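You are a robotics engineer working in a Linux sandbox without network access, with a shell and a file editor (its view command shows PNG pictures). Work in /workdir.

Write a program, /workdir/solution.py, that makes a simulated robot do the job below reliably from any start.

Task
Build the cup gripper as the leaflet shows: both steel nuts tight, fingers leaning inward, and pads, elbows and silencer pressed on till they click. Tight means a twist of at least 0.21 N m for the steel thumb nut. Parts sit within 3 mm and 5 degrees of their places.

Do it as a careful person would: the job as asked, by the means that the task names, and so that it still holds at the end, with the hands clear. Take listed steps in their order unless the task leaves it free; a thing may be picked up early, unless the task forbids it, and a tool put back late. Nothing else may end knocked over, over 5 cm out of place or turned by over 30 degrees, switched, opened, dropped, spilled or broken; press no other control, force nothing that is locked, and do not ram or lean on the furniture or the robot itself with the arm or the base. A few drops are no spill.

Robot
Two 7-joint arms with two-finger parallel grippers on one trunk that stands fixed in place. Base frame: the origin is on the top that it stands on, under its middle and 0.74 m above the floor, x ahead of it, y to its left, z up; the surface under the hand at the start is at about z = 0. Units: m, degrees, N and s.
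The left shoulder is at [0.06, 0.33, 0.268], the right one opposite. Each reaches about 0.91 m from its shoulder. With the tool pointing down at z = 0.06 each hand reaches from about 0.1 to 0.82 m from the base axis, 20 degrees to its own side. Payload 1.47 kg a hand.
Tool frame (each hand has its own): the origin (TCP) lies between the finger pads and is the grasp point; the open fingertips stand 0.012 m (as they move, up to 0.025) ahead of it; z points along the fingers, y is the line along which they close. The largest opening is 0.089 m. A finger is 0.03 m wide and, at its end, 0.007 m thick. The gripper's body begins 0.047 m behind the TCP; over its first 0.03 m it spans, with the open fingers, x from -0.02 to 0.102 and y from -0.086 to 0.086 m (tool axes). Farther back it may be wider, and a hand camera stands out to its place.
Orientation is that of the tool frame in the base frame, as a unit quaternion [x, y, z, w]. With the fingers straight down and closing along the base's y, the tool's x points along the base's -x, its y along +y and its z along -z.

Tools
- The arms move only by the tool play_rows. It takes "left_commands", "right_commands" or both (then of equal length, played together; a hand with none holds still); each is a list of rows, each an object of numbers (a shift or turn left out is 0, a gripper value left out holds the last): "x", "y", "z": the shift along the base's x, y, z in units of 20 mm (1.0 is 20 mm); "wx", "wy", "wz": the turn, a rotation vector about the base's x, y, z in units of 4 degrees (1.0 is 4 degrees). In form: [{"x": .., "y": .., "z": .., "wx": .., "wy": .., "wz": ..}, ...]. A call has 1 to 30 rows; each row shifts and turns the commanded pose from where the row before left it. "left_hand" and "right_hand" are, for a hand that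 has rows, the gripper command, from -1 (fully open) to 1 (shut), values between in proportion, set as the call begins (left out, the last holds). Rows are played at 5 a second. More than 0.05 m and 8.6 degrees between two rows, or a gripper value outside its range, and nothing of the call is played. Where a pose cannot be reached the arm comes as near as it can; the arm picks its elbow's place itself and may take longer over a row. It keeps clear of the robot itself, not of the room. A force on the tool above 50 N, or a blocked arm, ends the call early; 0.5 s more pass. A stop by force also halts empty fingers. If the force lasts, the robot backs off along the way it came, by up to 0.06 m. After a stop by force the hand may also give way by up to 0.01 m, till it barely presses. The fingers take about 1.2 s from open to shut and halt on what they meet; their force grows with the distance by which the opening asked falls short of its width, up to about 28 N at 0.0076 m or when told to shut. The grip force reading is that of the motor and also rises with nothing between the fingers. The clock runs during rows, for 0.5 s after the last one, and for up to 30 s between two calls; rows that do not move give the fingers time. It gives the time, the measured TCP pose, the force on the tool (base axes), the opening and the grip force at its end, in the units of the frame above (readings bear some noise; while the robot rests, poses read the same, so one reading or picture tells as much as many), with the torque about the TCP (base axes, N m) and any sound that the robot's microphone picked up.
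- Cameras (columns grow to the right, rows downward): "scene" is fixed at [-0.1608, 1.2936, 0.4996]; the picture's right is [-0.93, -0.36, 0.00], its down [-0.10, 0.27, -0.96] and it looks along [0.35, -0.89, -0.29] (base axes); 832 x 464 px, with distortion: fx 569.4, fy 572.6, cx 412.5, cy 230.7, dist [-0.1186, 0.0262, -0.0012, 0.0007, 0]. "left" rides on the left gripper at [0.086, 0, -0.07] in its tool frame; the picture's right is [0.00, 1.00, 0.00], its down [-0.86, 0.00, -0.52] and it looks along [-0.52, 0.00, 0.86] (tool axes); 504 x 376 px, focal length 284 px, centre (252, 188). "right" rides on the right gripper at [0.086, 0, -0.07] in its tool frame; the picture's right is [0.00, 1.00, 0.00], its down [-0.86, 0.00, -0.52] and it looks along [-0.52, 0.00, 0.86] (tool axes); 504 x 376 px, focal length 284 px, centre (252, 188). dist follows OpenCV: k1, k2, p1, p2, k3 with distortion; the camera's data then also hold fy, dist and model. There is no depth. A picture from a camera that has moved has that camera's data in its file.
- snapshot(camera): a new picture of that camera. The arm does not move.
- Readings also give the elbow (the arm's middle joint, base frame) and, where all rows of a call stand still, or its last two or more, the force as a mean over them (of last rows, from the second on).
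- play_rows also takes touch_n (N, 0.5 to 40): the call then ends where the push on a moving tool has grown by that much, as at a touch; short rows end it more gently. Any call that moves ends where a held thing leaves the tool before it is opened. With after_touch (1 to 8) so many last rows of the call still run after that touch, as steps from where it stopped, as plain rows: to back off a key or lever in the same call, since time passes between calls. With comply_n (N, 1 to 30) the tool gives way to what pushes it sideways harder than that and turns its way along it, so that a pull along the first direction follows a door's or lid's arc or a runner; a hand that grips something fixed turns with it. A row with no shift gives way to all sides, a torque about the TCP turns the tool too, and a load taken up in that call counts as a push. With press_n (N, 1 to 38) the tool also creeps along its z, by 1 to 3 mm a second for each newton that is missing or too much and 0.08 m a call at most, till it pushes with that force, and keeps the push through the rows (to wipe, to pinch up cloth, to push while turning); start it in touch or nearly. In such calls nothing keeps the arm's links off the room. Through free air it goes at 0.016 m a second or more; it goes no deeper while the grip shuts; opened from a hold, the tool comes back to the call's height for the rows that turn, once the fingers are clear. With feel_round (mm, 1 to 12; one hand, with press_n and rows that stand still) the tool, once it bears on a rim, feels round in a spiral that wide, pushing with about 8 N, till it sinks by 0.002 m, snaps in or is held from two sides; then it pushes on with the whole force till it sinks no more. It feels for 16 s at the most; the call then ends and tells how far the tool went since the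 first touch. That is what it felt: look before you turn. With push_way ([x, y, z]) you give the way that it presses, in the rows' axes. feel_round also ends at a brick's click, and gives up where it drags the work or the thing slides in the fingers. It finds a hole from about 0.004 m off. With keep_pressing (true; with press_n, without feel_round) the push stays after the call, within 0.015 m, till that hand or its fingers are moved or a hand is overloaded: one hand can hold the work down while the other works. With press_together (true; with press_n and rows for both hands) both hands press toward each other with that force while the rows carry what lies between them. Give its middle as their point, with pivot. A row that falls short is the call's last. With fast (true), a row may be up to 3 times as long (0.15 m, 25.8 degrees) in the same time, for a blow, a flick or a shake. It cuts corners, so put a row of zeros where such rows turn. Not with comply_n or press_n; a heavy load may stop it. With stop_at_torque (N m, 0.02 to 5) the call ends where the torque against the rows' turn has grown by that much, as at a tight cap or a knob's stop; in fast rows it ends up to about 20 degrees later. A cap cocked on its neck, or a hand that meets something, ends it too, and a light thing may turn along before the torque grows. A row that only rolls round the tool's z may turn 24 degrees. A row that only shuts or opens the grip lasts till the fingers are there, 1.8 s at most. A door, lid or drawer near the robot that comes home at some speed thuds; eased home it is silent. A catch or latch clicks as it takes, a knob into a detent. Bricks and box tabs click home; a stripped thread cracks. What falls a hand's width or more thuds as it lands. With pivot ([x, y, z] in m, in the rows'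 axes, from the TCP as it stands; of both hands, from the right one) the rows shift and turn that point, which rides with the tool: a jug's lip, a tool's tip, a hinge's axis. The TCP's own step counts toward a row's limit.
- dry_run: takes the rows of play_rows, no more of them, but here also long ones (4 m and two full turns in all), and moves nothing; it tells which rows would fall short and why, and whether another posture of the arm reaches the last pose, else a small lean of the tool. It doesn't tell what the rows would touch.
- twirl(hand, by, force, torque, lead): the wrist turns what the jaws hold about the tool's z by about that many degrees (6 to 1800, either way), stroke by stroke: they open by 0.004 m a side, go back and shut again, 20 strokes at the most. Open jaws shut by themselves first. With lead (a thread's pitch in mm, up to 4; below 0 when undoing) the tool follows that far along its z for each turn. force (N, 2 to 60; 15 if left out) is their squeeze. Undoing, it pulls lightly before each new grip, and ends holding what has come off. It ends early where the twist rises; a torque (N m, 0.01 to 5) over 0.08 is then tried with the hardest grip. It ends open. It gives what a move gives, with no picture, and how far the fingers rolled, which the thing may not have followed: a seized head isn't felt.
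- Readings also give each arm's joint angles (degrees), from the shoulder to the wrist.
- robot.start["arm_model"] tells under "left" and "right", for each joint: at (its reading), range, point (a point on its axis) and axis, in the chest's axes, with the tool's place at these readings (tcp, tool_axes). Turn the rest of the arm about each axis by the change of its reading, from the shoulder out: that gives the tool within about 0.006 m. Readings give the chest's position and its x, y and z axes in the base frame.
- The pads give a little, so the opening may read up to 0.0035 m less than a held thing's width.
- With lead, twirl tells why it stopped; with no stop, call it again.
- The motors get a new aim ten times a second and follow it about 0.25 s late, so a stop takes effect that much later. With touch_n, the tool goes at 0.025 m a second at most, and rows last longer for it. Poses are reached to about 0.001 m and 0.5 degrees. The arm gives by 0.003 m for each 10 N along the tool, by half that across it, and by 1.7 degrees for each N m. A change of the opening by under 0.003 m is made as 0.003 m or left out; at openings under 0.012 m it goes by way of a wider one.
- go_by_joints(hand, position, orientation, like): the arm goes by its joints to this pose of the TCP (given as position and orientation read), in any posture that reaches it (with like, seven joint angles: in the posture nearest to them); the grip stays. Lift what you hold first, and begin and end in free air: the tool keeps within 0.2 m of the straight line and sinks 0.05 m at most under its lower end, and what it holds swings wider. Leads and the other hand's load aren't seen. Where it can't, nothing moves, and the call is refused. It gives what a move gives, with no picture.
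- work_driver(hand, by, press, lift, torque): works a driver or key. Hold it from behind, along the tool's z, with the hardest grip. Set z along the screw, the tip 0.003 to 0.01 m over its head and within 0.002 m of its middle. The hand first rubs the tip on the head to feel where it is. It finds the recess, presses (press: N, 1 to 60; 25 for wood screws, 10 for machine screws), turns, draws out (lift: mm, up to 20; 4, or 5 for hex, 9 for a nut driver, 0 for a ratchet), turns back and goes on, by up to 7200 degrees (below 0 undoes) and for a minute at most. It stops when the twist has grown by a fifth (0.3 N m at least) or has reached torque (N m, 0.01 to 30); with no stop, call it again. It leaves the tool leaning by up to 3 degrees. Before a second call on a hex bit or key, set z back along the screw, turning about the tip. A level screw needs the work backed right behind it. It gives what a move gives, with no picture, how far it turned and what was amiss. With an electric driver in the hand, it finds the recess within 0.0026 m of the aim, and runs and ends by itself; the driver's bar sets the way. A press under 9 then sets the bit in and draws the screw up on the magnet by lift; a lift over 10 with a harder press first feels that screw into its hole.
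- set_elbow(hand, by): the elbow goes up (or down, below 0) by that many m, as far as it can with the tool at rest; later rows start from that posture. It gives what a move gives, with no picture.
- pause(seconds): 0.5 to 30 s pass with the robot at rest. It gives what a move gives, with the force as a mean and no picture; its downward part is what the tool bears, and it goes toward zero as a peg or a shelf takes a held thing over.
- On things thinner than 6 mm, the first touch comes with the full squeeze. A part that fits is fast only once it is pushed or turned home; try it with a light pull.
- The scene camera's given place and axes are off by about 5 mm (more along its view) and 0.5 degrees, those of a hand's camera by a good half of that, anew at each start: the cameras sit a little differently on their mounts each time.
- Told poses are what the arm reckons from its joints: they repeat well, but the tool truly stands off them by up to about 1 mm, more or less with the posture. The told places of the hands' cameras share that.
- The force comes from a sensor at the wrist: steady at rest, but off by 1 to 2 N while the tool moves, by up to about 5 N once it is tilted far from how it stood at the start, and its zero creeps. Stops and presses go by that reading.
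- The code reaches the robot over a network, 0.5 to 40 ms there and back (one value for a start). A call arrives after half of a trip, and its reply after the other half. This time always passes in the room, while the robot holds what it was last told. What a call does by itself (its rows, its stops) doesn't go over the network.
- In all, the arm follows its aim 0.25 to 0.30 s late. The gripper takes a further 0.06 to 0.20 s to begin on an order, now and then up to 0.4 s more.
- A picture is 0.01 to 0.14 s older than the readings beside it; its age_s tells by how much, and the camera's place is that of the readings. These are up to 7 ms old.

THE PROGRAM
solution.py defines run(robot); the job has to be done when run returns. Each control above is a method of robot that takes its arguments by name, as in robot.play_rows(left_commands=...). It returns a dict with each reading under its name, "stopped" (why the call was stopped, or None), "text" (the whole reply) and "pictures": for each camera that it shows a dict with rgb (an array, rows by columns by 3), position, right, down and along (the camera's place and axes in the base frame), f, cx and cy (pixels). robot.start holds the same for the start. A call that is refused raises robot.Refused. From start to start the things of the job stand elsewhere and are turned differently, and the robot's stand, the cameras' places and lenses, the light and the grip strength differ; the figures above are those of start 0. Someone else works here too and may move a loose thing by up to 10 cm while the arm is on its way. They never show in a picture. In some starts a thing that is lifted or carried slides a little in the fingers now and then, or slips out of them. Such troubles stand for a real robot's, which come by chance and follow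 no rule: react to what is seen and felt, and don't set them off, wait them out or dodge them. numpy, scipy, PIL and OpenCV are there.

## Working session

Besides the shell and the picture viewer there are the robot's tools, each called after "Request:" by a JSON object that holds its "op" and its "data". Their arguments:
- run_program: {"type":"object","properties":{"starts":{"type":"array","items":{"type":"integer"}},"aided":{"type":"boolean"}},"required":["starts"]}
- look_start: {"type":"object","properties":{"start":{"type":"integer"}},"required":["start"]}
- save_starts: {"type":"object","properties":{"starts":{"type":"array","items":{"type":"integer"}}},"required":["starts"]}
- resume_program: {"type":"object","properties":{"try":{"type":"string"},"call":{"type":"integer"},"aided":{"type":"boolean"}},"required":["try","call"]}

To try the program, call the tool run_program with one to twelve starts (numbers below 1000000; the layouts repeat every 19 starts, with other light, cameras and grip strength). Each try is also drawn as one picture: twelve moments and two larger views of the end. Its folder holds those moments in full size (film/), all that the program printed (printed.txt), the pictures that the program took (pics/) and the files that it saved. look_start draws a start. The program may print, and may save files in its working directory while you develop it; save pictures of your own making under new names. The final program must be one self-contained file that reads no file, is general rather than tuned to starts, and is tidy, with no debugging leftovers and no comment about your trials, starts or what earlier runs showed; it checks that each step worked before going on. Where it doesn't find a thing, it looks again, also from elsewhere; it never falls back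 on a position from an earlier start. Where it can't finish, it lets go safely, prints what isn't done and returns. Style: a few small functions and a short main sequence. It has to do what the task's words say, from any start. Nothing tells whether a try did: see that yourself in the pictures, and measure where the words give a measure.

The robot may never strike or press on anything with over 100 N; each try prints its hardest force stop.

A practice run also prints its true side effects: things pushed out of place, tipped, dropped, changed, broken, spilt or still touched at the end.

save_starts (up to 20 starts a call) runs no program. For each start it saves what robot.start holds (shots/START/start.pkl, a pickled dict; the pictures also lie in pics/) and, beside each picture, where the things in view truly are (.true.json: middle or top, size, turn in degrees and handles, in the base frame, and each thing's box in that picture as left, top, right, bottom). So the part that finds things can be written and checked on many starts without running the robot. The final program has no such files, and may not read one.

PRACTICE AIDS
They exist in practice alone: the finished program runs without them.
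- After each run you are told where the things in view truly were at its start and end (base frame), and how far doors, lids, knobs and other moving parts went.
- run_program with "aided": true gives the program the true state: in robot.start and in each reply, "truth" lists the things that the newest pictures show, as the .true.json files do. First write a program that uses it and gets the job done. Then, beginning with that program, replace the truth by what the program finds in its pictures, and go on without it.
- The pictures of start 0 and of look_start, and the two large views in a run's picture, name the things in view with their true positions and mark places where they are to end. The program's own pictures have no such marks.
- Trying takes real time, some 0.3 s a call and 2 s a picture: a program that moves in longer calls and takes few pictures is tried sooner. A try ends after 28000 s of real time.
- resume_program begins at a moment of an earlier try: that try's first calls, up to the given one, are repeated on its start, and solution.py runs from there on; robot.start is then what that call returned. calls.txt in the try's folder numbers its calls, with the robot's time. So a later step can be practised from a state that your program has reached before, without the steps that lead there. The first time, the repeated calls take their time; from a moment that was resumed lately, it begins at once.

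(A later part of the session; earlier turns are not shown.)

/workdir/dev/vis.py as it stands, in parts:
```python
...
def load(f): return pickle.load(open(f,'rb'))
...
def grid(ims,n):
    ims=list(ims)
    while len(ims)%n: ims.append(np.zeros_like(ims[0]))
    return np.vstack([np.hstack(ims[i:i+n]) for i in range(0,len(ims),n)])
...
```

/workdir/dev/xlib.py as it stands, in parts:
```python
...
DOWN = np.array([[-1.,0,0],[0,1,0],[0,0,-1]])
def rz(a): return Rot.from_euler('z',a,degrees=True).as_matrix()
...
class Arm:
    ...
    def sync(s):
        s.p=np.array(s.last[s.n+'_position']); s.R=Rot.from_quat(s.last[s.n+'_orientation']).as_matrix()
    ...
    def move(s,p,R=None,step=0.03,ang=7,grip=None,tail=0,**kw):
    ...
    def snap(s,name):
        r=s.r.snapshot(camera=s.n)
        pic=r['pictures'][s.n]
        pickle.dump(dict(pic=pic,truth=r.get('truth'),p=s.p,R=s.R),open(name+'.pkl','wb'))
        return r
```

View /workdir/m1.png

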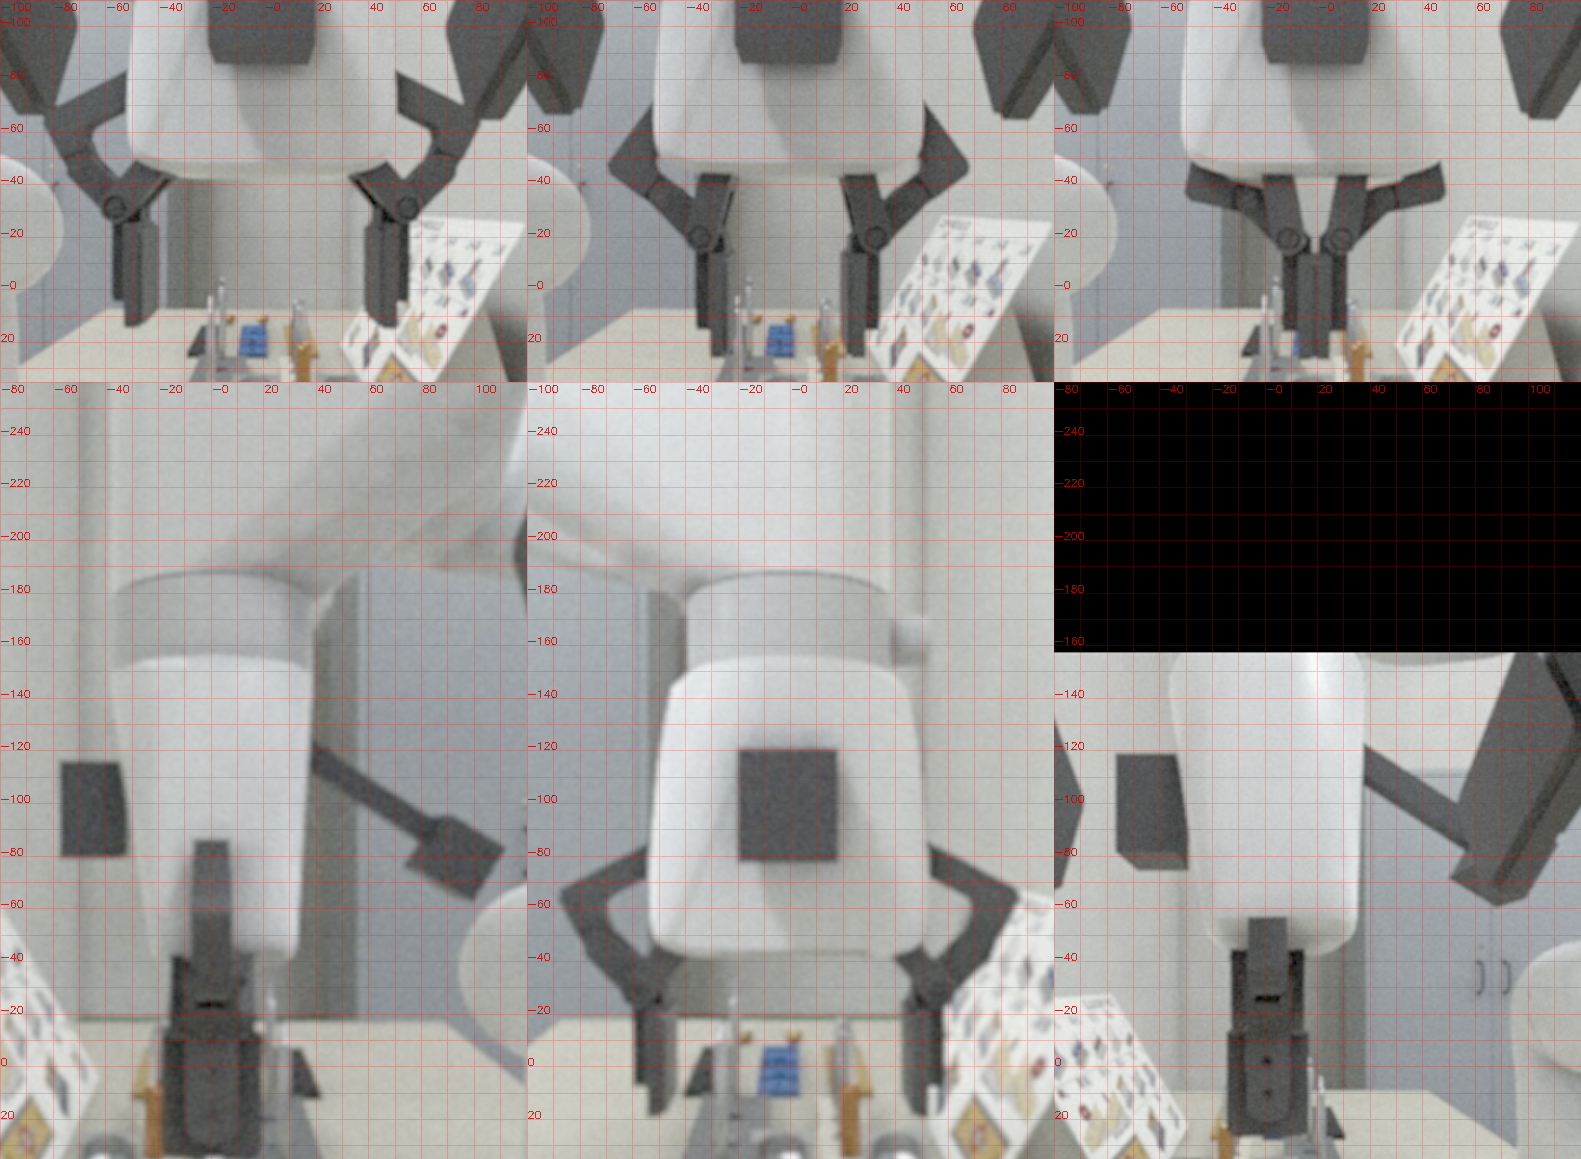

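```bash
cd /workdir
cat > dev/shape0.py <<'E'
import numpy as np, cv2
from scipy.spatial import ConvexHull
from scipy.spatial.transform import Rotation
MM=0.001
X,Y,Z=np.eye(3)
def unit(v): return v/np.linalg.norm(v,axis=-1,keepdims=True)
def frame(position=(0,0,0),turn=(0,0,0)):
    T=np.eye(4); T[:3,:3]=Rotation.from_rotvec(turn,degrees=True).as_matrix(); T[:3,3]=position; return T
def apply(T,P): return np.asarray(P)@T[:3,:3].T+T[:3,3]
class Shape:
    def __init__(self,step=2.5,solid=True):
        self.step=step; self.solids=[]; self.edges=np.zeros((0,6)); self.rings=np.zeros((0,8)); self.mk=solid
    def solid(self,pts):
        if self.mk:
            eq=ConvexHull(np.asarray(pts)*MM).equations
            self.solids.append(eq[np.unique(eq.round(6),axis=0,return_index=True)[1]])
    def line(self,a,b):
        a,b=np.array(a,float),np.array(b,float); n=max(1,int(np.linalg.norm(b-a)/self.step+0.4321))
        t=(np.arange(n)[:,None]+0.5)/n
        self.edges=np.vstack([self.edges,np.c_[(a+t*(b-a))*MM,np.tile(unit(b-a),(n,1))]]); return self
    def loop(self,pts):
        for a,b in zip(pts,np.roll(pts,1,0)): self.line(a,b)
        return self
    def prism(self,outline,half,skip=()):
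        near,far=([(x,y,z) for x,z in outline] for y in (-half,half))
        self.solid(near+far)
        for i in range(len(near)):
            if ('s',i) not in skip: self.line(near[i],near[i-1]); self.line(far[i],far[i-1])
            if ('c',i) not in skip: self.line(near[i],far[i])
        return self
    def box(self,x0,x1,half,z0,z1): return self.prism([(x0,z0),(x1,z0),(x1,z1),(x0,z1)],half)
    def ring(self,centre,r,axis,n):
        a=2*np.pi*np.arange(n)[:,None]/n; u=unit(np.cross(axis,Y+0.01*X)); v=np.cross(axis,u)
        return np.asarray(centre)+r*(np.cos(a)*u+np.sin(a)*v), np.cos(a)*v-np.sin(a)*u
    def circle(self,centre,r,axis=Z):
        P,t=self.ring(centre,r,axis,max(8,int(6.2831*r/self.step)))
        self.edges=np.vstack([self.edges,np.c_[P*MM,t]]); return self
    def turned(self,profile,rims,base=(0,0,0),axis=Z):
        base=np.array(base,float)
        for (r0,h0),(r1,h1) in zip(profile,profile[1:]):
            if abs(h1-h0)<0.2: continue
            self.solid(np.vstack([self.ring(base+h*axis,r,axis,14)[0] for r,h in ((r0,h0),(r1,h1))]))
            n=max(1,int(np.hypot(r1-r0,h1-h0)/self.step+0.4321))
            for t in (np.arange(n)+0.5)/n:
                self.rings=np.vstack([self.rings,[*((base+(h0+t*(h1-h0))*axis)*MM),*axis,(r0+t*(r1-r0))*MM,(r1-r0)/(h1-h0)]])
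        for i in rims: self.circle(base+profile[i][1]*axis,profile[i][0],axis)
        return self
    def contour(self,eye):
        c,a,r,k=self.rings[:,:3],self.rings[:,3:6],self.rings[:,6:7],self.rings[:,7:]
        d=eye-c; h=(d*a).sum(1,keepdims=True); side=d-h*a; far=np.linalg.norm(side,axis=1,keepdims=True)+1e-9
        cos=(r+k*h)/far; sin=np.sqrt(np.maximum(1-cos**2,0)); u=side/far; v=np.cross(a,u)
        rad=np.vstack([cos*u+sin*v,cos*u-sin*v]); two=lambda q:np.vstack([q,q])
        P=np.vstack([self.edges[:,:3],two(c)+two(r)*rad]); T=np.vstack([self.edges[:,3:],unit(two(a)+two(k)*rad)])
        return P,T,np.r_[np.ones(len(self.edges),bool),two(abs(cos)<0.97)[:,0]]
    def hides(self,eye,P,shrink=0.00025):
        out=np.zeros(len(P),bool)
        for eq in self.solids:
            e=eq[:,:3]@eye+eq[:,3]+shrink; dn=(P-eye)@eq[:,:3].T; dn[dn==0]=1e-12
            t=-e/dn
            out|=np.where(dn<0,t,0).max(1).clip(0)<np.where(dn>0,t,1).min(1).clip(None,1)
        return out
E
cat > dev/fitdims.py <<'E'
import sys; sys.path.insert(0,'/workdir/dev')
from shape0 import *
from vis import load,grid
from scipy.ndimage import map_coordinates
def housing(d,s):
    S=Shape(4,s); L,W,H=d['L'],d['W'],d['H']
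    S.box(-W,W,L,0,H); S.box(-d['ledge'],-W,d['lw'],0,d['lh'])
    S.loop([(-d['pw'],-d['pl'],H),(d['pw'],-d['pl'],H),(d['pw'],d['pl'],H),(-d['pw'],d['pl'],H)])
    for y in (-1,1):
        S.turned([(d['sr'],H+d['s0']),(d['sr'],d['sh']-1),(d['sr']-1,d['sh'])],[0,2],(0,y*d['sy'],0))
        S.turned([(d['nr'],d['lh']),(d['nr'],d['nh']-1.5),(d['nt'],d['nh'])],[0,2],(-d['nx'],y*d['ny'],0))
    S.turned([(d['mr'],d['lh']),(d['mr'],d['mh']-1.5),(d['mt'],d['mh'])],[0,2],(-d['nx'],0,0))
    return S
def cover(d,s):
    S=Shape(4,s); H=d['H']; S.box(-d['W'],d['W'],d['L'],0,H); S.circle((0,0,H),d['cr'])
    for y in (-1,1):
        S.circle((0,y*d['hy'],H),d['hr']); S.loop([(-d['ww'],y*d['w0'],H),(d['ww'],y*d['w0'],H),(d['ww'],y*d['w1'],H),(-d['ww'],y*d['w1'],H)])
    return S
def jaw(d,s):
    S=Shape(2,s); S.prism([(-d['back'],0),(d['toe'],0),(d['nose'],d['h1']),(-d['back'],d['h1'])],d['w'])
    S.box(-d['bl'],d['bl'],d['bw'],d['h1'],d['h2'])
    for x in (-1,1): S.turned([(d['pr'],d['h2']),(d['pr'],d['h3']-1),(d['pr']-1,d['h3'])],[0,2],(x*d['px'],0,0))
    return S
def finger(d,s):
    S=Shape(2,s); S.box(-d['bl'],d['bl'],d['w'],0,d['h1'])
    S.prism([(-d['bl'],d['h1']),(d['bl'],d['h1']),(d['x1'],d['h2']),(d['x0'],d['h2'])],d['w'],[('s',1),('c',0),('c',1),('s',3),('c',2),('c',3)])
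    S.prism([(d['x0'],d['h2']),(d['x1'],d['h2']),(d['x1'],d['h3']),(d['x0'],d['h3'])],d['w'],[('s',1),('c',0),('c',1)])
    S.turned([(d['pr'],d['h3']),(d['pr'],d['h4']-1),(d['pr']-1,d['h4'])],[0,2],(d['px'],0,0))
    return S
def nut(d,s):
    S=Shape(2,s); S.turned([(d['r0'],0),(d['r0'],d['h0']),(d['r'],d['h0']),(d['r'],d['h'])],[0,2,3]); return S.circle((0,0,d['h']),d['hole'])
def pad(d,s): return Shape(2,s).turned([(d['r'],0),(d['r'],d['h'])],[0,1])
def piston(d,s):
    return Shape(2,s).turned([(d['r'],0),(d['r'],d['h0']),(d['r1'],d['h0']),(d['r2'],d['h1']),(d['r2'],d['h']-1),(d['r2']-1,d['h'])],[0,1,5])
def silencer(d,s):
    return Shape(2,s).turned([(d['r'],0),(d['r'],d['h0']),(d['r1'],d['h'])],[0,2]).circle((0,0,0),d['hole'])
def elbow(d,s):
    S=Shape(1.5,s).turned([(d['r'],0),(d['r'],d['h0']),(d['r1'],d['h']-1),(d['r2'],d['h'])],[0]).circle((0,0,0),d['hole'])
    return S.turned([(d['or'],d['r']-0.5),(d['or'],d['ol'])],[1],(0,0,d['oz']),X)
def prep(pic):
    a=np.sqrt(pic['rgb'].astype('float32')/255); a=cv2.GaussianBlur(a,(0,0),0.7)
    c=np.dstack([a.mean(2),(a[...,0]-a[...,2])*1.5,(a[...,1]-(a[...,0]+a[...,2])/2)*1.5])
    return [cv2.Sobel(c,cv2.CV_32F,*o)/8 for o in ((1,0),(0,1))]
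def campose(pic):
    T=np.eye(4); T[:3,:3]=Rotation.from_matrix(np.c_[pic['right'],pic['down'],pic['along']]).as_matrix(); T[:3,3]=pic['position']; return T
def project(pic,P): return P[:,:2]/P[:,2:]*pic['f']+[pic['cx']+OFF,pic['cy']+OFF]
OFF=-0.5
def fit(objs,iters=(6,4,3,2,2,1.5,1.5),camprior=(0.004,0.5),viewprior=(0.0004,0.03),cam0=None):
    """objs: list of dict(build,dims,fixed,T,dof,views)"""
    names={};x=[];pr=[]
    def add(k,n,p): names[k]=slice(len(x),len(x)+n); x.extend([0.]*n); pr.extend(p)
    add('cam',6,[camprior[0]]*3+[camprior[1]]*3)
    for i,o in enumerate(objs):
        add(('T',i),6,o['dof']); o['keys']=[k for k in o['dims'] if k not in o['fixed']]; add(('d',i),len(o['keys']),[3.]*len(o['keys']))
        for j,v in enumerate(o['views']): add(('v',i,j),6,[viewprior[0]]*3+[viewprior[1]]*3); v['g']=prep(v); v['T']=campose(v)
    x=np.array(x);pr=np.array(pr)
    def dims(x,i): o=objs[i]; return {**o['dims'],**{k:o['dims'][k]+v for k,v in zip(o['keys'],x[names['d',i]])}}
    def objT(x,i):
        t=x[names['T',i]]; T=objs[i]['T'].copy(); T[:3,:3]=frame(turn=t[3:])[:3,:3]@T[:3,:3]; T[:3,3]+=t[:3]; return T
    def pred(x,i,j,S):
        v=objs[i]['views'][j]; c=x[names['cam']]+x[names['v',i,j]]
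        M=np.linalg.inv(v['T']@(np.eye(4) if cam0 is None else cam0)@frame(c[:3],c[3:]))@objT(x,i); eye=np.linalg.inv(M)[:3,3]
        P,T,ok=S.contour(eye); uv=project(v,apply(M,P)); t=project(v,apply(M,P+T*1e-4))-uv
        return uv,unit(np.c_[-t[:,1],t[:,0]]+1e-12),ok,eye,P
    for rad in iters:
        H=np.diag(1/pr**2); g=-x/pr**2; tot=[]
        for i,o in enumerate(objs):
            S=o['build'](dims(x,i),True); Sd=[]
            for k in range(names['d',i].start,names['d',i].stop):
                y=x.copy(); y[k]+=1e-5; Sd.append(o['build'](dims(y,i),False))
            for j,v in enumerate(o['views']):
                uv,n,ok,eye,P=pred(x,i,j,S); ok&=~S.hides(eye,P)&(uv>5).all(1)&(uv<[499,371]).all(1)
                ok&=~((uv[:,1]>240)&(abs(uv[:,0]-252)>100)&(abs(uv[:,0]-252)<140+(uv[:,1]-240)*0.95))
                s=np.arange(-rad-1,rad+1.01,0.5); Q=(uv[:,None]+s[None,:,None]*n[:,None]).astype('float32')
                G=[cv2.remap(a,Q[...,0],Q[...,1],cv2.INTER_CUBIC) for a in v['g']]
                m=np.linalg.norm(G[0]*n[:,None,:1]+G[1]*n[:,None,1:],axis=2)
                pk=(m[:,1:-1]>m[:,:-2])&(m[:,1:-1]>=m[:,2:]); sc=pk*np.sqrt(m[:,1:-1])*np.exp(-0.5*(s[1:-1]/rad)**2)
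                b=sc.argmax(1)+1; r=np.arange(len(b)); a0,a1,a2=m[r,b-1],m[r,b],m[r,b+1]
                e=s[b]+0.25*(a0-a2)/(a0-2*a1+a2-1e-9); w=ok*(sc.max(1)>0)*(a1**2/(a1**2+0.012**2))/(1+(e/(rad*0.4))**2)**2/0.7**2
                e=np.where(w>0,e,0)
                cols=[];J=[]
                for key in ('cam',('T',i),('v',i,j),('d',i)):
                    for q,k in enumerate(range(names[key].start,names[key].stop)):
                        y=x.copy(); h=1e-5 if key==('d',i) else 1e-6; y[k]+=h
                        u2=pred(y,i,j,Sd[q] if key==('d',i) else S)[0]
                        J.append(((u2-uv)*n).sum(1)/h if len(u2)==len(uv) else 0*e); cols.append(k)
                J=np.array(J).T; H[np.ix_(cols,cols)]+=J.T@(J*w[:,None]); g[cols]+=J.T@(w*e); tot.append(np.sqrt((w*e*e).sum()/w.sum()))
                v['uv']=uv[ok]
        x=x+np.linalg.solve(H,g)
    sd=np.sqrt(np.diag(np.linalg.inv(H)))
    c=x[names['cam']]; print('rms',np.round(np.mean(tot),2),'cam',np.round(c[:3]*1000,2),np.round(c[3:],2),'sd',np.round(sd[:3]*1000,2))
    for i,o in enumerate(objs):
        T=objT(x,i); print(o['build'].__name__,np.round(T[:3,3],4),np.round(Rotation.from_matrix(T[:3,:3]).as_euler('xyz',degrees=True),1),{k:round(float(v),1) for k,v in dims(x,i).items()})
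        print('   view offs mm',np.round([np.linalg.norm(x[names['v',i,j]][:3])*1000 for j in range(len(o['views']))],1))
    return frame(c[:3],c[3:])
def show(v,out=400):
    uv=v['uv']; c=(uv.min(0)+uv.max(0))/2; h=int((uv.max(0)-uv.min(0)).max()/2+8); f=out/(2*h)
    M=np.array([[-f,0,out/2+f*c[0]],[0,-f,out/2+f*c[1]]]); a=cv2.warpAffine(np.ascontiguousarray(v['rgb'][:,:,::-1]),M,(out,out),flags=cv2.INTER_CUBIC)
    a=(255*(a/255.)**0.7).astype('uint8')
    for p in uv@M[:,:2].T+M[:,2]: cv2.circle(a,(int(p[0]*16),int(p[1]*16)),14,(0,0,255),-1,cv2.LINE_AA,4)
    return a
FLAT=[0.005,0.005,1e-6,1e-4,1e-4,3]
if __name__=='__main__':
    V=lambda run,n,ks:[load(f'/workdir/runs/{run}_start3/{n}_{k}.pkl')['pic'] for k in ks]
    O=[dict(build=housing,dims=dict(L=113,W=28,H=36,ledge=66,lw=68,lh=14,pw=15.5,pl=70,sr=4,s0=12,sh=64,sy=100,nr=3,nh=26,nt=2,nx=50,ny=48,mr=4.5,mh=26,mt=3.5),fixed=[],T=frame((0.257,0.035,0)),dof=[0.005,0.005,1e-6,1e-4,1e-4,0.3],views=V('004','hous',range(9))),
       dict(build=cover,dims=dict(L=113,W=28,H=12,cr=6,hy=100,hr=4.5,ww=11.5,w0=24,w1=62),fixed=[],T=frame((0.384,0.021,0),(0,0,7)),dof=FLAT,views=V('004','hous',range(9,18)))]
    cam=fit(O,(10,8,6,4,3,2,2,1.5,1.5))
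    np.save('/workdir/dev/cam3r.npy',cam)
    cv2.imwrite('/workdir/m1.png',grid([show(O[0]['views'][k],780) for k in (0,1,2)]+[show(O[1]['views'][1],780)],2))
E
time python3 dev/fitdims.py
```

```text
rms 0.24 cam [-0.83  0.18  2.47] [0.16 0.05 0.13] sd [0.26 0.22 1.37]
housing [ 0.2558  0.0354 -0.    ] [-0.   0.  -0.1] {'L': 112.5, 'W': 27.9, 'H': 34.0, 'ledge': 65.9, 'lw': 67.7, 'lh': 13.8, 'pw': 15.0, 'pl': 73.1, 'sr': 4.2, 's0': 11.8, 'sh': 62.5, 'sy': 99.8, 'nr': 2.7, 'nh': 26.1, 'nt': 3.1, 'nx': 50.1, 'ny': 48.0, 'mr': 4.2, 'mh': 26.3, 'mt': 4.6}
   view offs mm [0.4 0.2 0.4 0.8 0.4 0.3 0.5 0.4 0.6]
cover [0.382  0.0215 0.    ] [-0.   0.   7.4] {'L': 112.8, 'W': 28.0, 'H': 9.9, 'cr': 6.0, 'hy': 100.1, 'hr': 3.8, 'ww': 11.4, 'w0': 25.2, 'w1': 62.8}
   view offs mm [0.4 0.3 0.4 0.5 0.4 0.4 0.4 0.5 0.4]
real	0m3.414s
user	0m5.041s
sys	0m0.284s
```

View /workdir/m1.png

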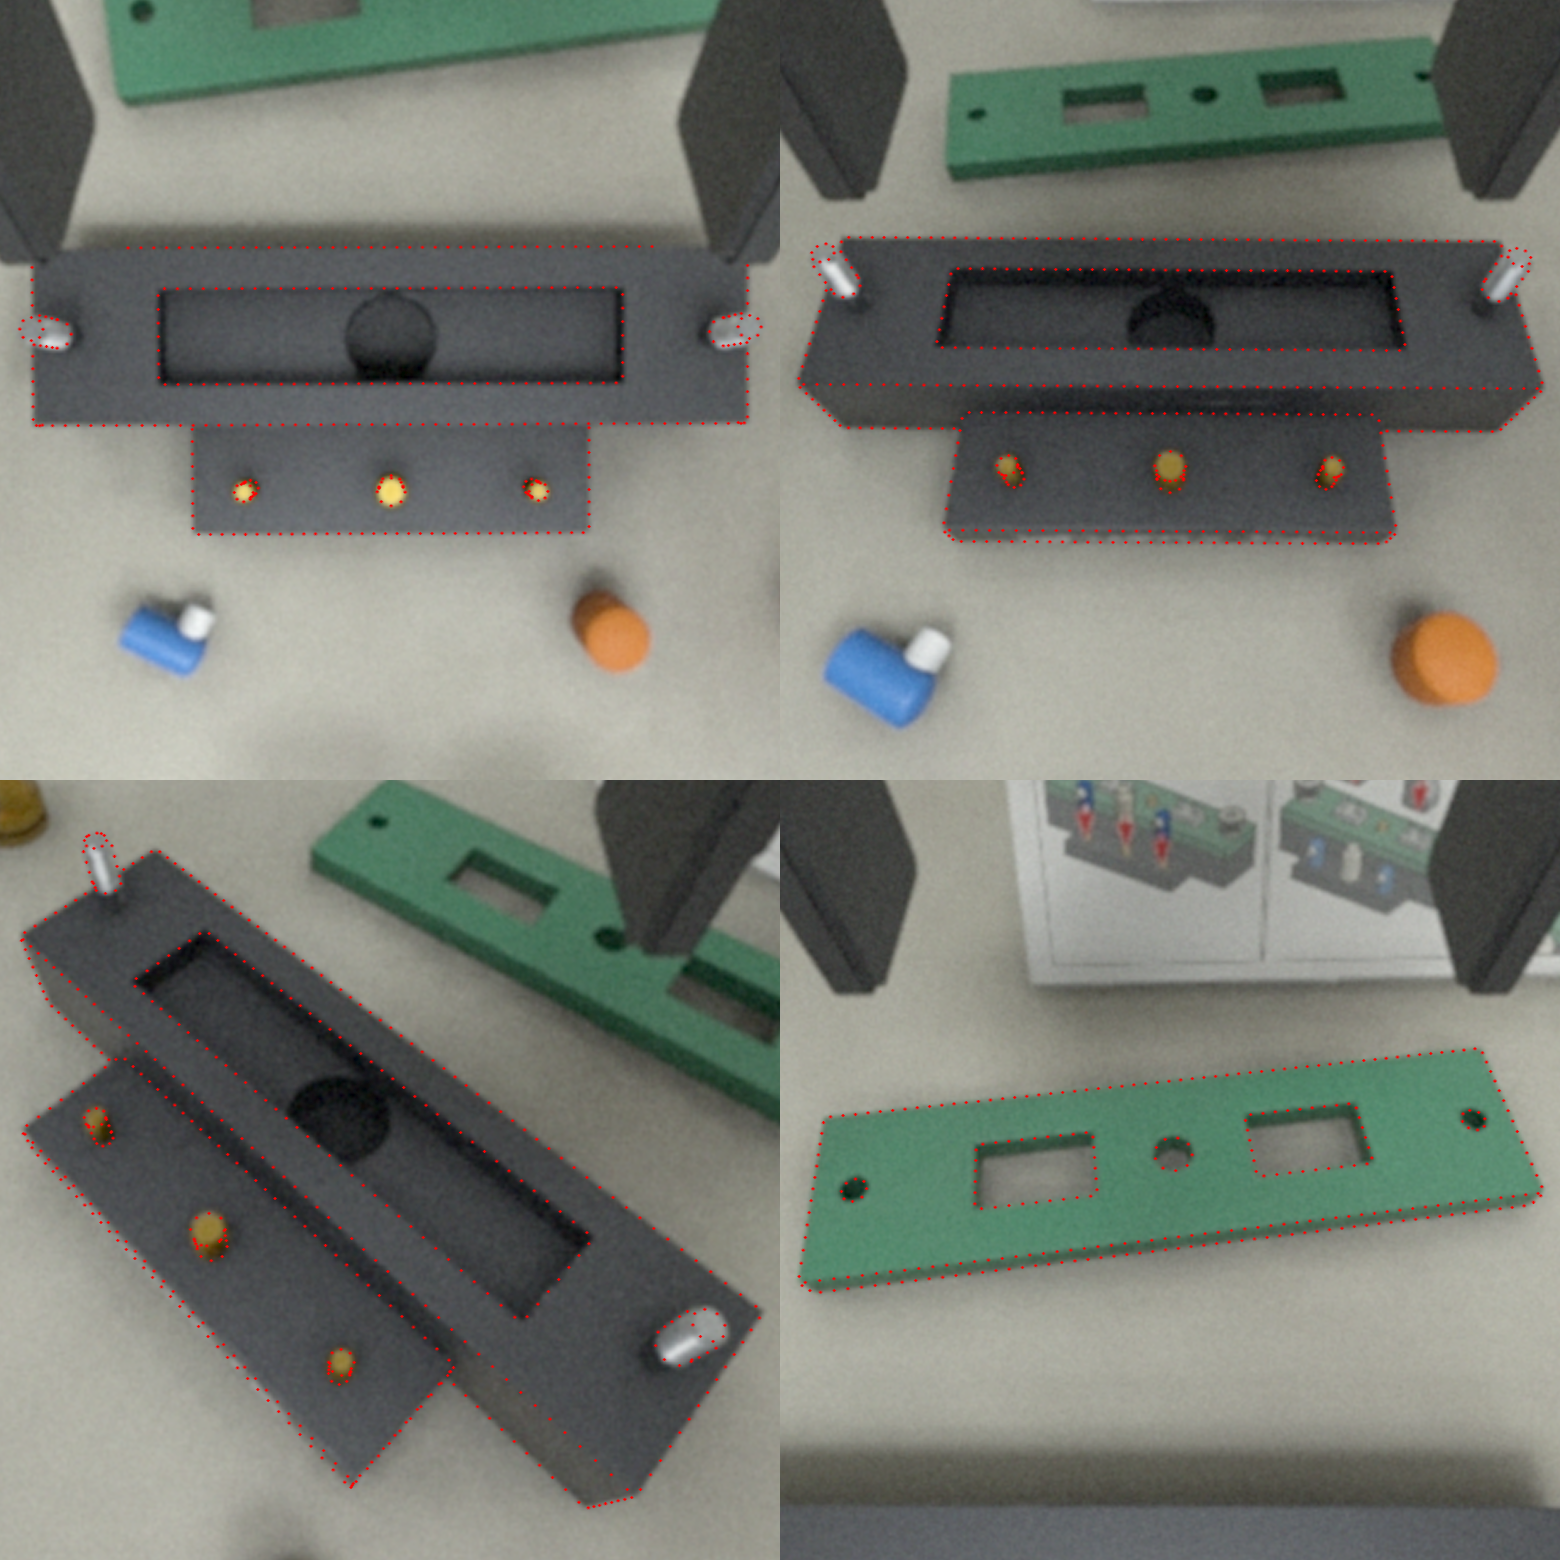

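```bash
cd /workdir; cat > dev/fit2.py <<'E'
from fitdims import *
FZ=[0.005,0.005,0.002,0.2,0.2,3]
V=lambda run,n,ks:[load(f'/workdir/runs/{run}_start3/{n}_{k}.pkl')['pic'] for k in ks]
O=[dict(build=housing,dims=dict(L=113,W=28,H=35,ledge=66,lw=68,lh=14,pw=15.5,pl=73,sr=4,s0=12,sh=64,sy=100,nr=3,nh=26,nt=2,nx=50,ny=48,mr=4.5,mh=26,mt=3.5),fixed=['L','W','ledge'],T=frame((0.256,0.035,0)),dof=FZ,views=V('004','hous',range(9))),
   dict(build=cover,dims=dict(L=113,W=28,H=12,cr=6,hy=100,hr=4.5,ww=11.5,w0=25,w1=63),fixed=['L','W'],T=frame((0.382,0.021,-0.001),(0,0,7)),dof=FZ,views=V('004','hous',range(9,18)))]
cam=fit(O,(6,4,3,2,2,1.5,1.5))
O=[dict(build=jaw,dims=dict(back=25,toe=30,nose=38,h1=12,w=15,bl=15,bw=11,h2=31,pr=2.5,h3=41,px=8),fixed=[],T=frame((0.265,-0.272,0),(0,0,62-180)),dof=FZ,views=V('003','sliding_jaw',[0,1,2,3,4,5,6,7,9])),
   dict(build=finger,dims=dict(bl=15,w=11,h1=10,x0=4,x1=18,h2=52,h3=58,pr=4,h4=76,px=11),fixed=[],T=frame((0.272,-0.174,0),(0,0,-81+180)),dof=FZ,views=V('003','cup_finger',range(10))),
   dict(build=nut,dims=dict(r0=10,h0=8,r=15,h=21,hole=4.5),fixed=[],T=frame((0.397,-0.173,0)),dof=FZ,views=V('003','steel_thumb_nut',range(10))),
   dict(build=pad,dims=dict(r=11,h=26),fixed=[],T=frame((0.164,-0.117,0)),dof=FZ,views=V('003','finger_pad',range(10)))]
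fit(O,(8,8,6,6,4,4,3,2,2,1.5,1.5),cam0=cam,camprior=(0.0005,0.1))
ims=[show(O[0]['views'][k]) for k in (1,4,6,8)]+[show(O[1]['views'][k]) for k in (0,6,7,8)]+[show(O[2]['views'][7])]
def lying(c,yaw,h,roll=0):
    T=frame(c,(0,0,yaw))@frame(turn=(0,90,0))@frame(turn=(0,0,roll))@frame((0,0,-h/2)); return T
F6=[0.005,0.005,0.002,3,3,3]
O=[dict(build=piston,dims=dict(r=15,h0=14,r1=11.5,r2=5.5,h1=28,h=48),fixed=[],T=frame((0.274,0.233,0)),dof=FZ,views=V('003','wedge_piston',range(10))),
   dict(build=silencer,dims=dict(r=10,h0=30,r1=7,h=36,hole=5.5),fixed=[],T=lying((0.39,0.258,0.01),51,0.036),dof=F6,views=V('003','air_silencer',range(10))),
   dict(build=elbow,dims={'r':8,'h0':24,'r1':6.5,'r2':4,'h':28,'hole':3.7,'or':5,'ol':16,'oz':21},fixed=[],T=lying((0.152,0.115,0.008),-115,0.028,70),dof=[0.005,0.005,0.002,10,10,10],views=V('003','air_elbow',range(10)))]
fit(O,(10,8,8,6,6,4,4,3,2,2,1.5,1.5))
ims+=[show(O[0]['views'][k]) for k in (1,7)]+[show(O[1]['views'][k]) for k in (0,9)]+[show(O[2]['views'][k]) for k in (0,5,9)]
cv2.imwrite('/workdir/m1.png',grid(ims,4))
E
cd dev; time python3 fit2.py
```

```text
rms 0.24 cam [-1.06  0.42  1.75] [ 0.19  0.12 -0.14] sd [0.28 0.29 0.42]
housing [ 0.2559  0.0354 -0.0003] [-0.2  0.1  0.2] {'L': 113.0, 'W': 28.0, 'H': 34.2, 'ledge': 66.0, 'lw': 67.9, 'lh': 13.9, 'pw': 15.1, 'pl': 73.4, 'sr': 4.2, 's0': 11.8, 'sh': 63.0, 'sy': 100.1, 'nr': 2.8, 'nh': 26.2, 'nt': 3.1, 'nx': 50.3, 'ny': 48.2, 'mr': 4.3, 'mh': 26.4, 'mt': 4.6}
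   view offs mm [0.3 0.3 0.3 0.7 0.3 0.3 0.4 0.4 0.5]
cover [0.382  0.0216 0.0005] [-0.1  0.   7.7] {'L': 113.0, 'W': 28.0, 'H': 9.9, 'cr': 6.0, 'hy': 100.3, 'hr': 3.8, 'ww': 11.4, 'w0': 25.2, 'w1': 62.9}
   view offs mm [0.3 0.3 0.4 0.3 0.3 0.3 0.4 0.4 0.3]
rms 0.29 cam [-0.09  0.47  0.24] [0.11 0.1  0.1 ] sd [0.17 0.23 0.45]
jaw [ 2.625e-01 -2.734e-01  2.000e-04] [-2.000e-01 -1.000e-01 -1.176e+02] {'back': 27.3, 'toe': 25.9, 'nose': 35.5, 'h1': 10.1, 'w': 15.0, 'bl': 14.5, 'bw': 10.5, 'h2': 28.7, 'pr': 2.7, 'h3': 40.0, 'px': 9.0}
   view offs mm [0.5 0.6 0.7 0.9 0.5 0.2 0.6 0.2 0.8]
finger [ 0.2703 -0.1746 -0.0006] [-0.1 -0.  98.9] {'bl': 15.0, 'w': 10.9, 'h1': 12.1, 'x0': 2.3, 'x1': 18.1, 'h2': 49.8, 'h3': 57.5, 'pr': 3.7, 'h4': 75.7, 'px': 10.2}
   view offs mm [0.2 0.3 0.3 0.8 0.4 0.2 0.4 0.5 0.9 0.1]
nut [ 0.396  -0.1725  0.0076] [-0.   0.1  0. ] {'r0': 14.6, 'h0': -0.8, 'r': 14.0, 'h': 12.3, 'hole': 4.2}
   view offs mm [0.4 0.7 0.7 0.2 0.3 0.4 0.5 0.5 0.4 0.2]
pad [ 0.1621 -0.1168  0.0002] [-0.  -0.2  0. ] {'r': 10.5, 'h': 22.7}
   view offs mm [0.3 0.2 0.9 0.7 0.6 0.5 0.2 0.4 0.6 0.6]
rms 0.27 cam [-1.35  5.16 -2.77] [ 0.39 -0.01  0.3 ] sd [0.53 0.48 1.03]
piston [0.2738 0.2331 0.0026] [-0. -0.  0.] {'r': 14.4, 'h0': 13.6, 'r1': 13.0, 'r2': 5.5, 'h1': 26.9, 'h': 49.9}
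   view offs mm [0.2 0.2 0.6 0.2 0.3 0.3 1.3 0.8 1.1 0.6]
silencer [0.3786 0.2441 0.0114] [ 180.    89.7 -129. ] {'r': 9.8, 'h0': 29.2, 'r1': 6.8, 'h': 35.2, 'hole': 4.8}
   view offs mm [0.8 1.1 0.2 1.1 0.4 0.2 0.3 0.1 0.6 0.5]
elbow [0.1575 0.1256 0.0093] [ 90.6  10.8 -27.2] {'r': 7.5, 'h0': 24.4, 'r1': 6.2, 'r2': 4.0, 'h': 26.8, 'hole': 3.1, 'or': 5.0, 'ol': 15.7, 'oz': 19.3}
   view offs mm [0.6 0.1 0.3 0.2 0.2 0.3 0.3 1.1 0.7 0.6]
real	0m8.246s
user	0m9.581s
sys	0m0.357s
```

View /workdir/m1.png

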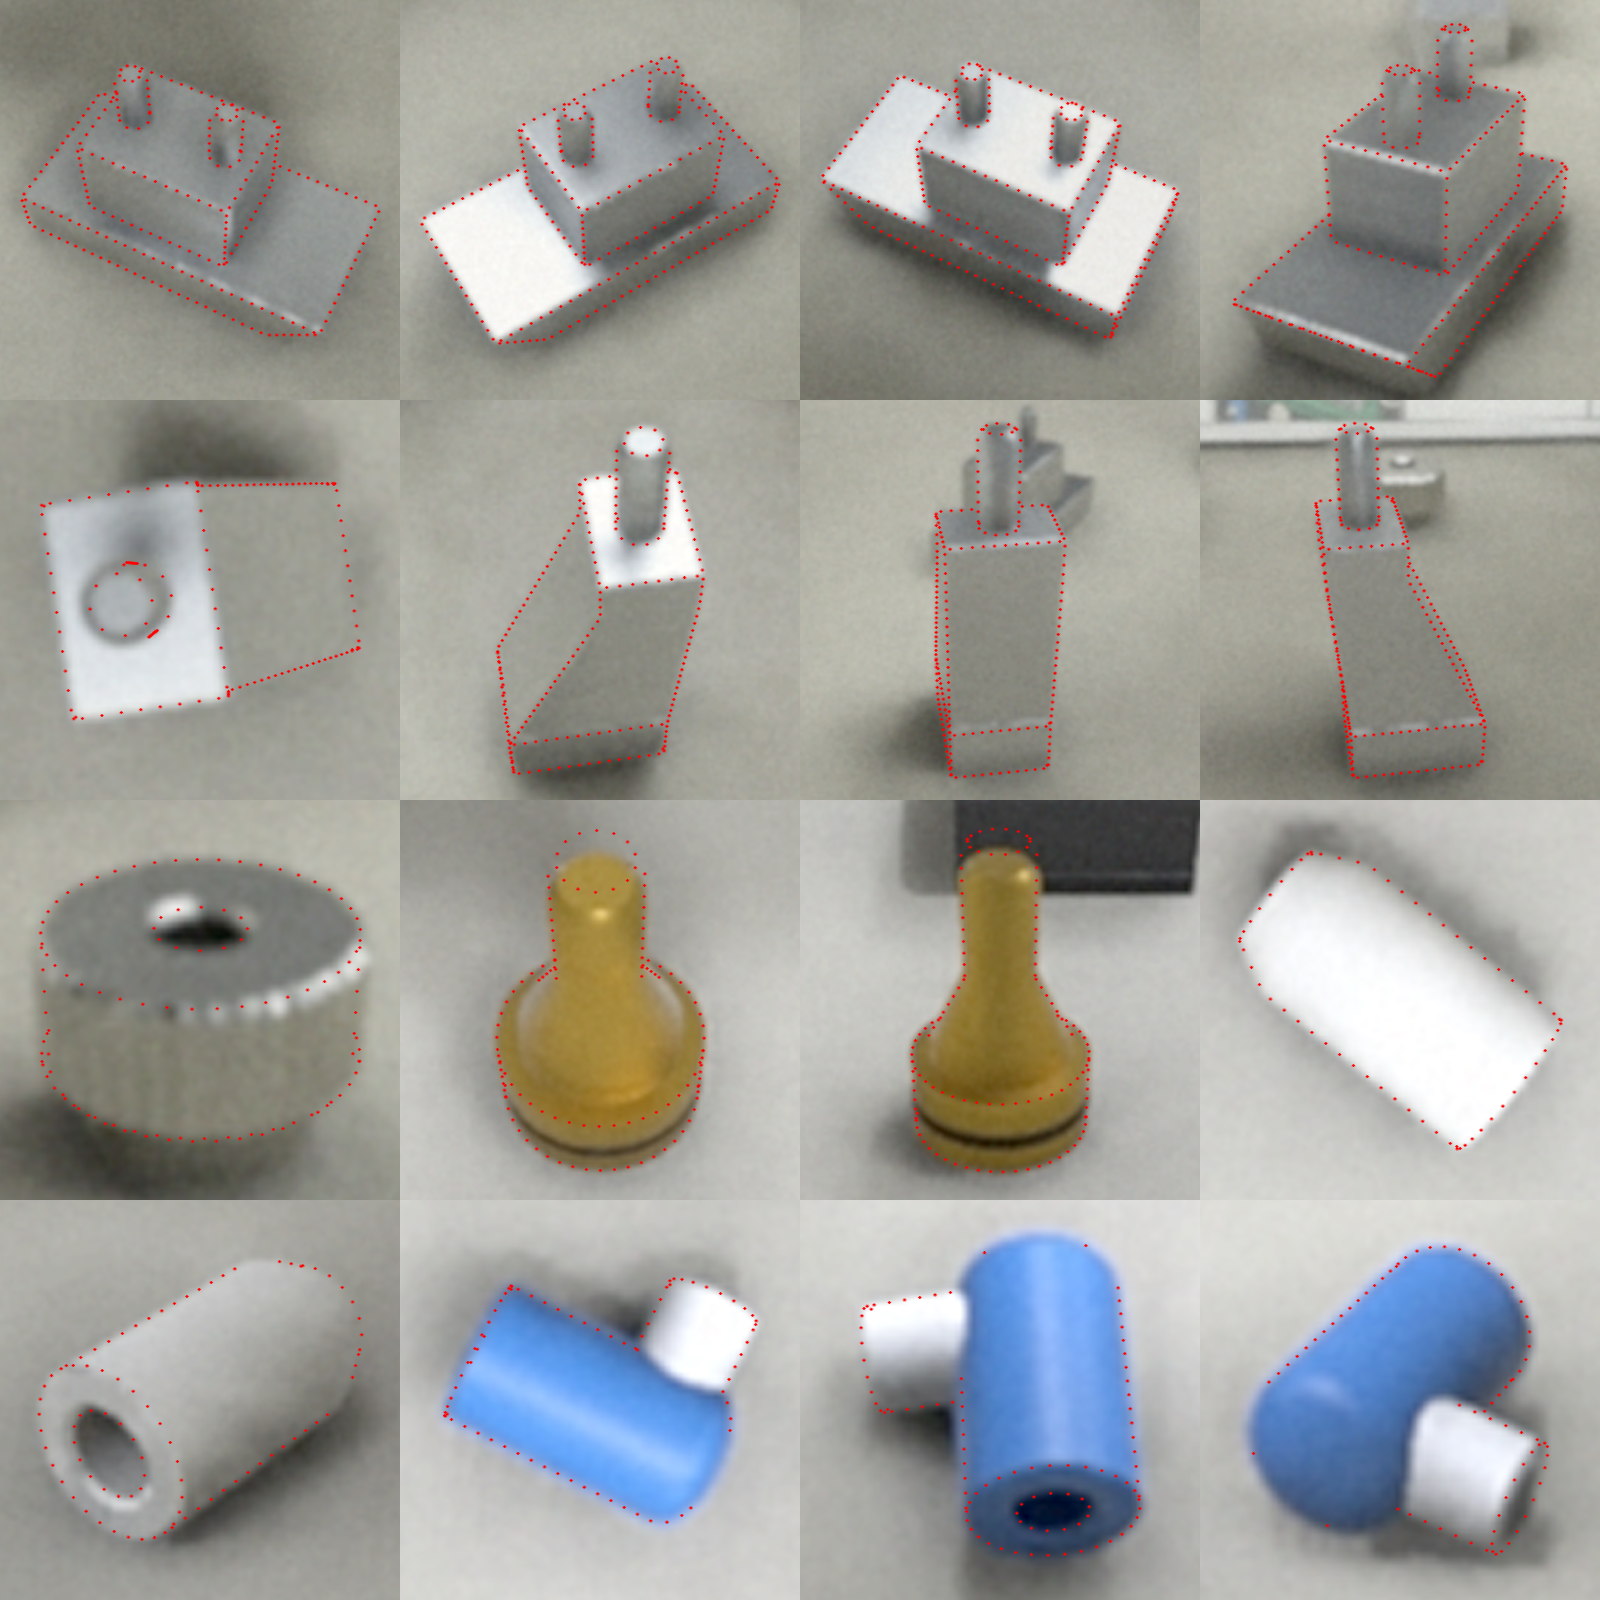

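```bash
cd /workdir
cat > dev/e4.py <<'E'
def tip(w): return 0.012+np.sqrt(0.055**2-(w/2-0.009)**2)-0.04204
def g(w): return float(np.clip(1-w/0.0444,-1,1))
def say(tag,A,r=None):
    r=r or A.last; n=A.n
    extra=[l for l in r['text'].split('\n') if not l.startswith(('left_','right_','chest','time_s','left joints','right joints'))]
    print(tag,r['time_s'],r[n+'_position'],'F',r[n+'_wrist_force'],'M',r[n+'_moment'],'o',r[n+'_opening'],r[n+'_grip_force'],r['stopped'],extra)
def call(A,rows,grip=None,**kw):
    a={A.n+'_commands':rows}
    if grip is not None: a[A.n+'_hand']=grip
    A.last=A.r.play_rows(**a,**kw); A.sync(); return A.last
def goto(A,p,yaw,grip=None):
    p=np.array(p,float)
    A.move([A.p[0],A.p[1],0.17],grip=grip)
    cur=np.degrees(np.arctan2(-A.R[1,0],-A.R[0,0])); d=(yaw-cur+180)%360-180
    a=A.last.get(A.n+" joints allow a turn about the tool's z of")
    if abs(d)>90: A.move((A.p+[p[0],p[1],0.17])/2,rz(cur+d/2)@DOWN)
    A.move([p[0],p[1],0.17],rz(yaw)@DOWN); A.move(p,rz(yaw)@DOWN,tail=2); A.move(p,rz(yaw)@DOWN,tail=1)
def pick(A,xy,yaw,w,ztip,name):
    goto(A,[*xy,ztip+tip(w)],yaw,g(w+0.02)); say('at '+name,A)
    call(A,[{}]*7,1); say('closed',A); A.snap(name+'_closed')
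    A.move(A.p+[0,0,0.03],step=0.01); A.snap(name+'_lifted')
def place(A,xy,yaw,w,ztip,hover,name,feel=True,force=10):
    goto(A,[*xy,ztip+tip(w)+hover],yaw); say('hover '+name,A); A.snap(name+'_hover')
    A.move(A.p-[0,0,hover+0.002],step=0.002,touch_n=4); say(' touch; left %.1f mm'%((A.p[2]-ztip-tip(w))*1000),A)
    if feel and A.p[2]-ztip-tip(w)>0.002:
        call(A,[{}]*10,press_n=force,feel_round=4); say(' feel; left %.1f mm'%((A.p[2]-ztip-tip(w))*1000),A)
    A.snap(name+'_down')
def release(A,w,name):
    call(A,[{}]*6,g(w+0.012)); A.move(A.p+[0,0,0.05]); r=A.snap(name+'_done')
    print([ (t['centre'],t['yaw'],t['tilt']) for t in r['truth'] if name[:3] in t['name']])
def run(robot):
    L,A=Arm(robot,'left'),Arm(robot,'right')
    for k in range(3): call(A,[{}]*2); say('zero',A)
    for k in range(3): call(A,[{'x':0.015},{},{}]); say('0.3mm',A)
    H=np.array([0.2559,0.0354])
    A.move([0.35,-0.35,0.3])
    L.move([0.33,0.3,0.28])
    pick(L,[0.274,0.233],-20,0.011,0.033,'piston'); place(L,[0.257,0.035],-60,0.011,0.037,0.036,'piston'); release(L,0.011,'piston')
    L.move([0.3,0.1,0.3]); L.move([0.35,0.45,0.3])
    pick(A,[0.2625,-0.2734],62.4,0.022,0.014,'jaw1'); place(A,H+[0,0.044],90,0.022,0.038,0.03,'jaw1'); release(A,0.022,'jaw1')
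    c=np.array([0.1505,-0.221])+0.004*np.array([np.cos(np.radians(142)),np.sin(np.radians(142))])
    pick(A,c,142,0.022,0.014,'jaw2'); place(A,H+[0,-0.044],-90,0.022,0.038,0.03,'jaw2'); release(A,0.022,'jaw2')
    pick(A,[0.382,0.0216],97.5,0.056,0.002,'cover'); place(A,H,90,0.056,0.036,0.04,'cover'); release(A,0.056,'cover')
    pick(A,[0.396,-0.1725],0,0.03,0.008,'nut'); place(A,H+[0,-0.1],0,0.03,0.054,0.025,'nut',feel=False)
    for k in range(5):
        A.last=robot.twirl(hand='right',by=720,force=15,torque=0.25,lead=1.25); A.sync(); say('twirl',A); r=A.snap(f'nut_tw{k}')
        print([ (t['centre'],t['yaw'],t['tilt']) for t in r['truth'] if 'nut' in t['name']])
E
cat dev/xlib.py dev/e4.py > solution.py
```

```text
(no output)
```

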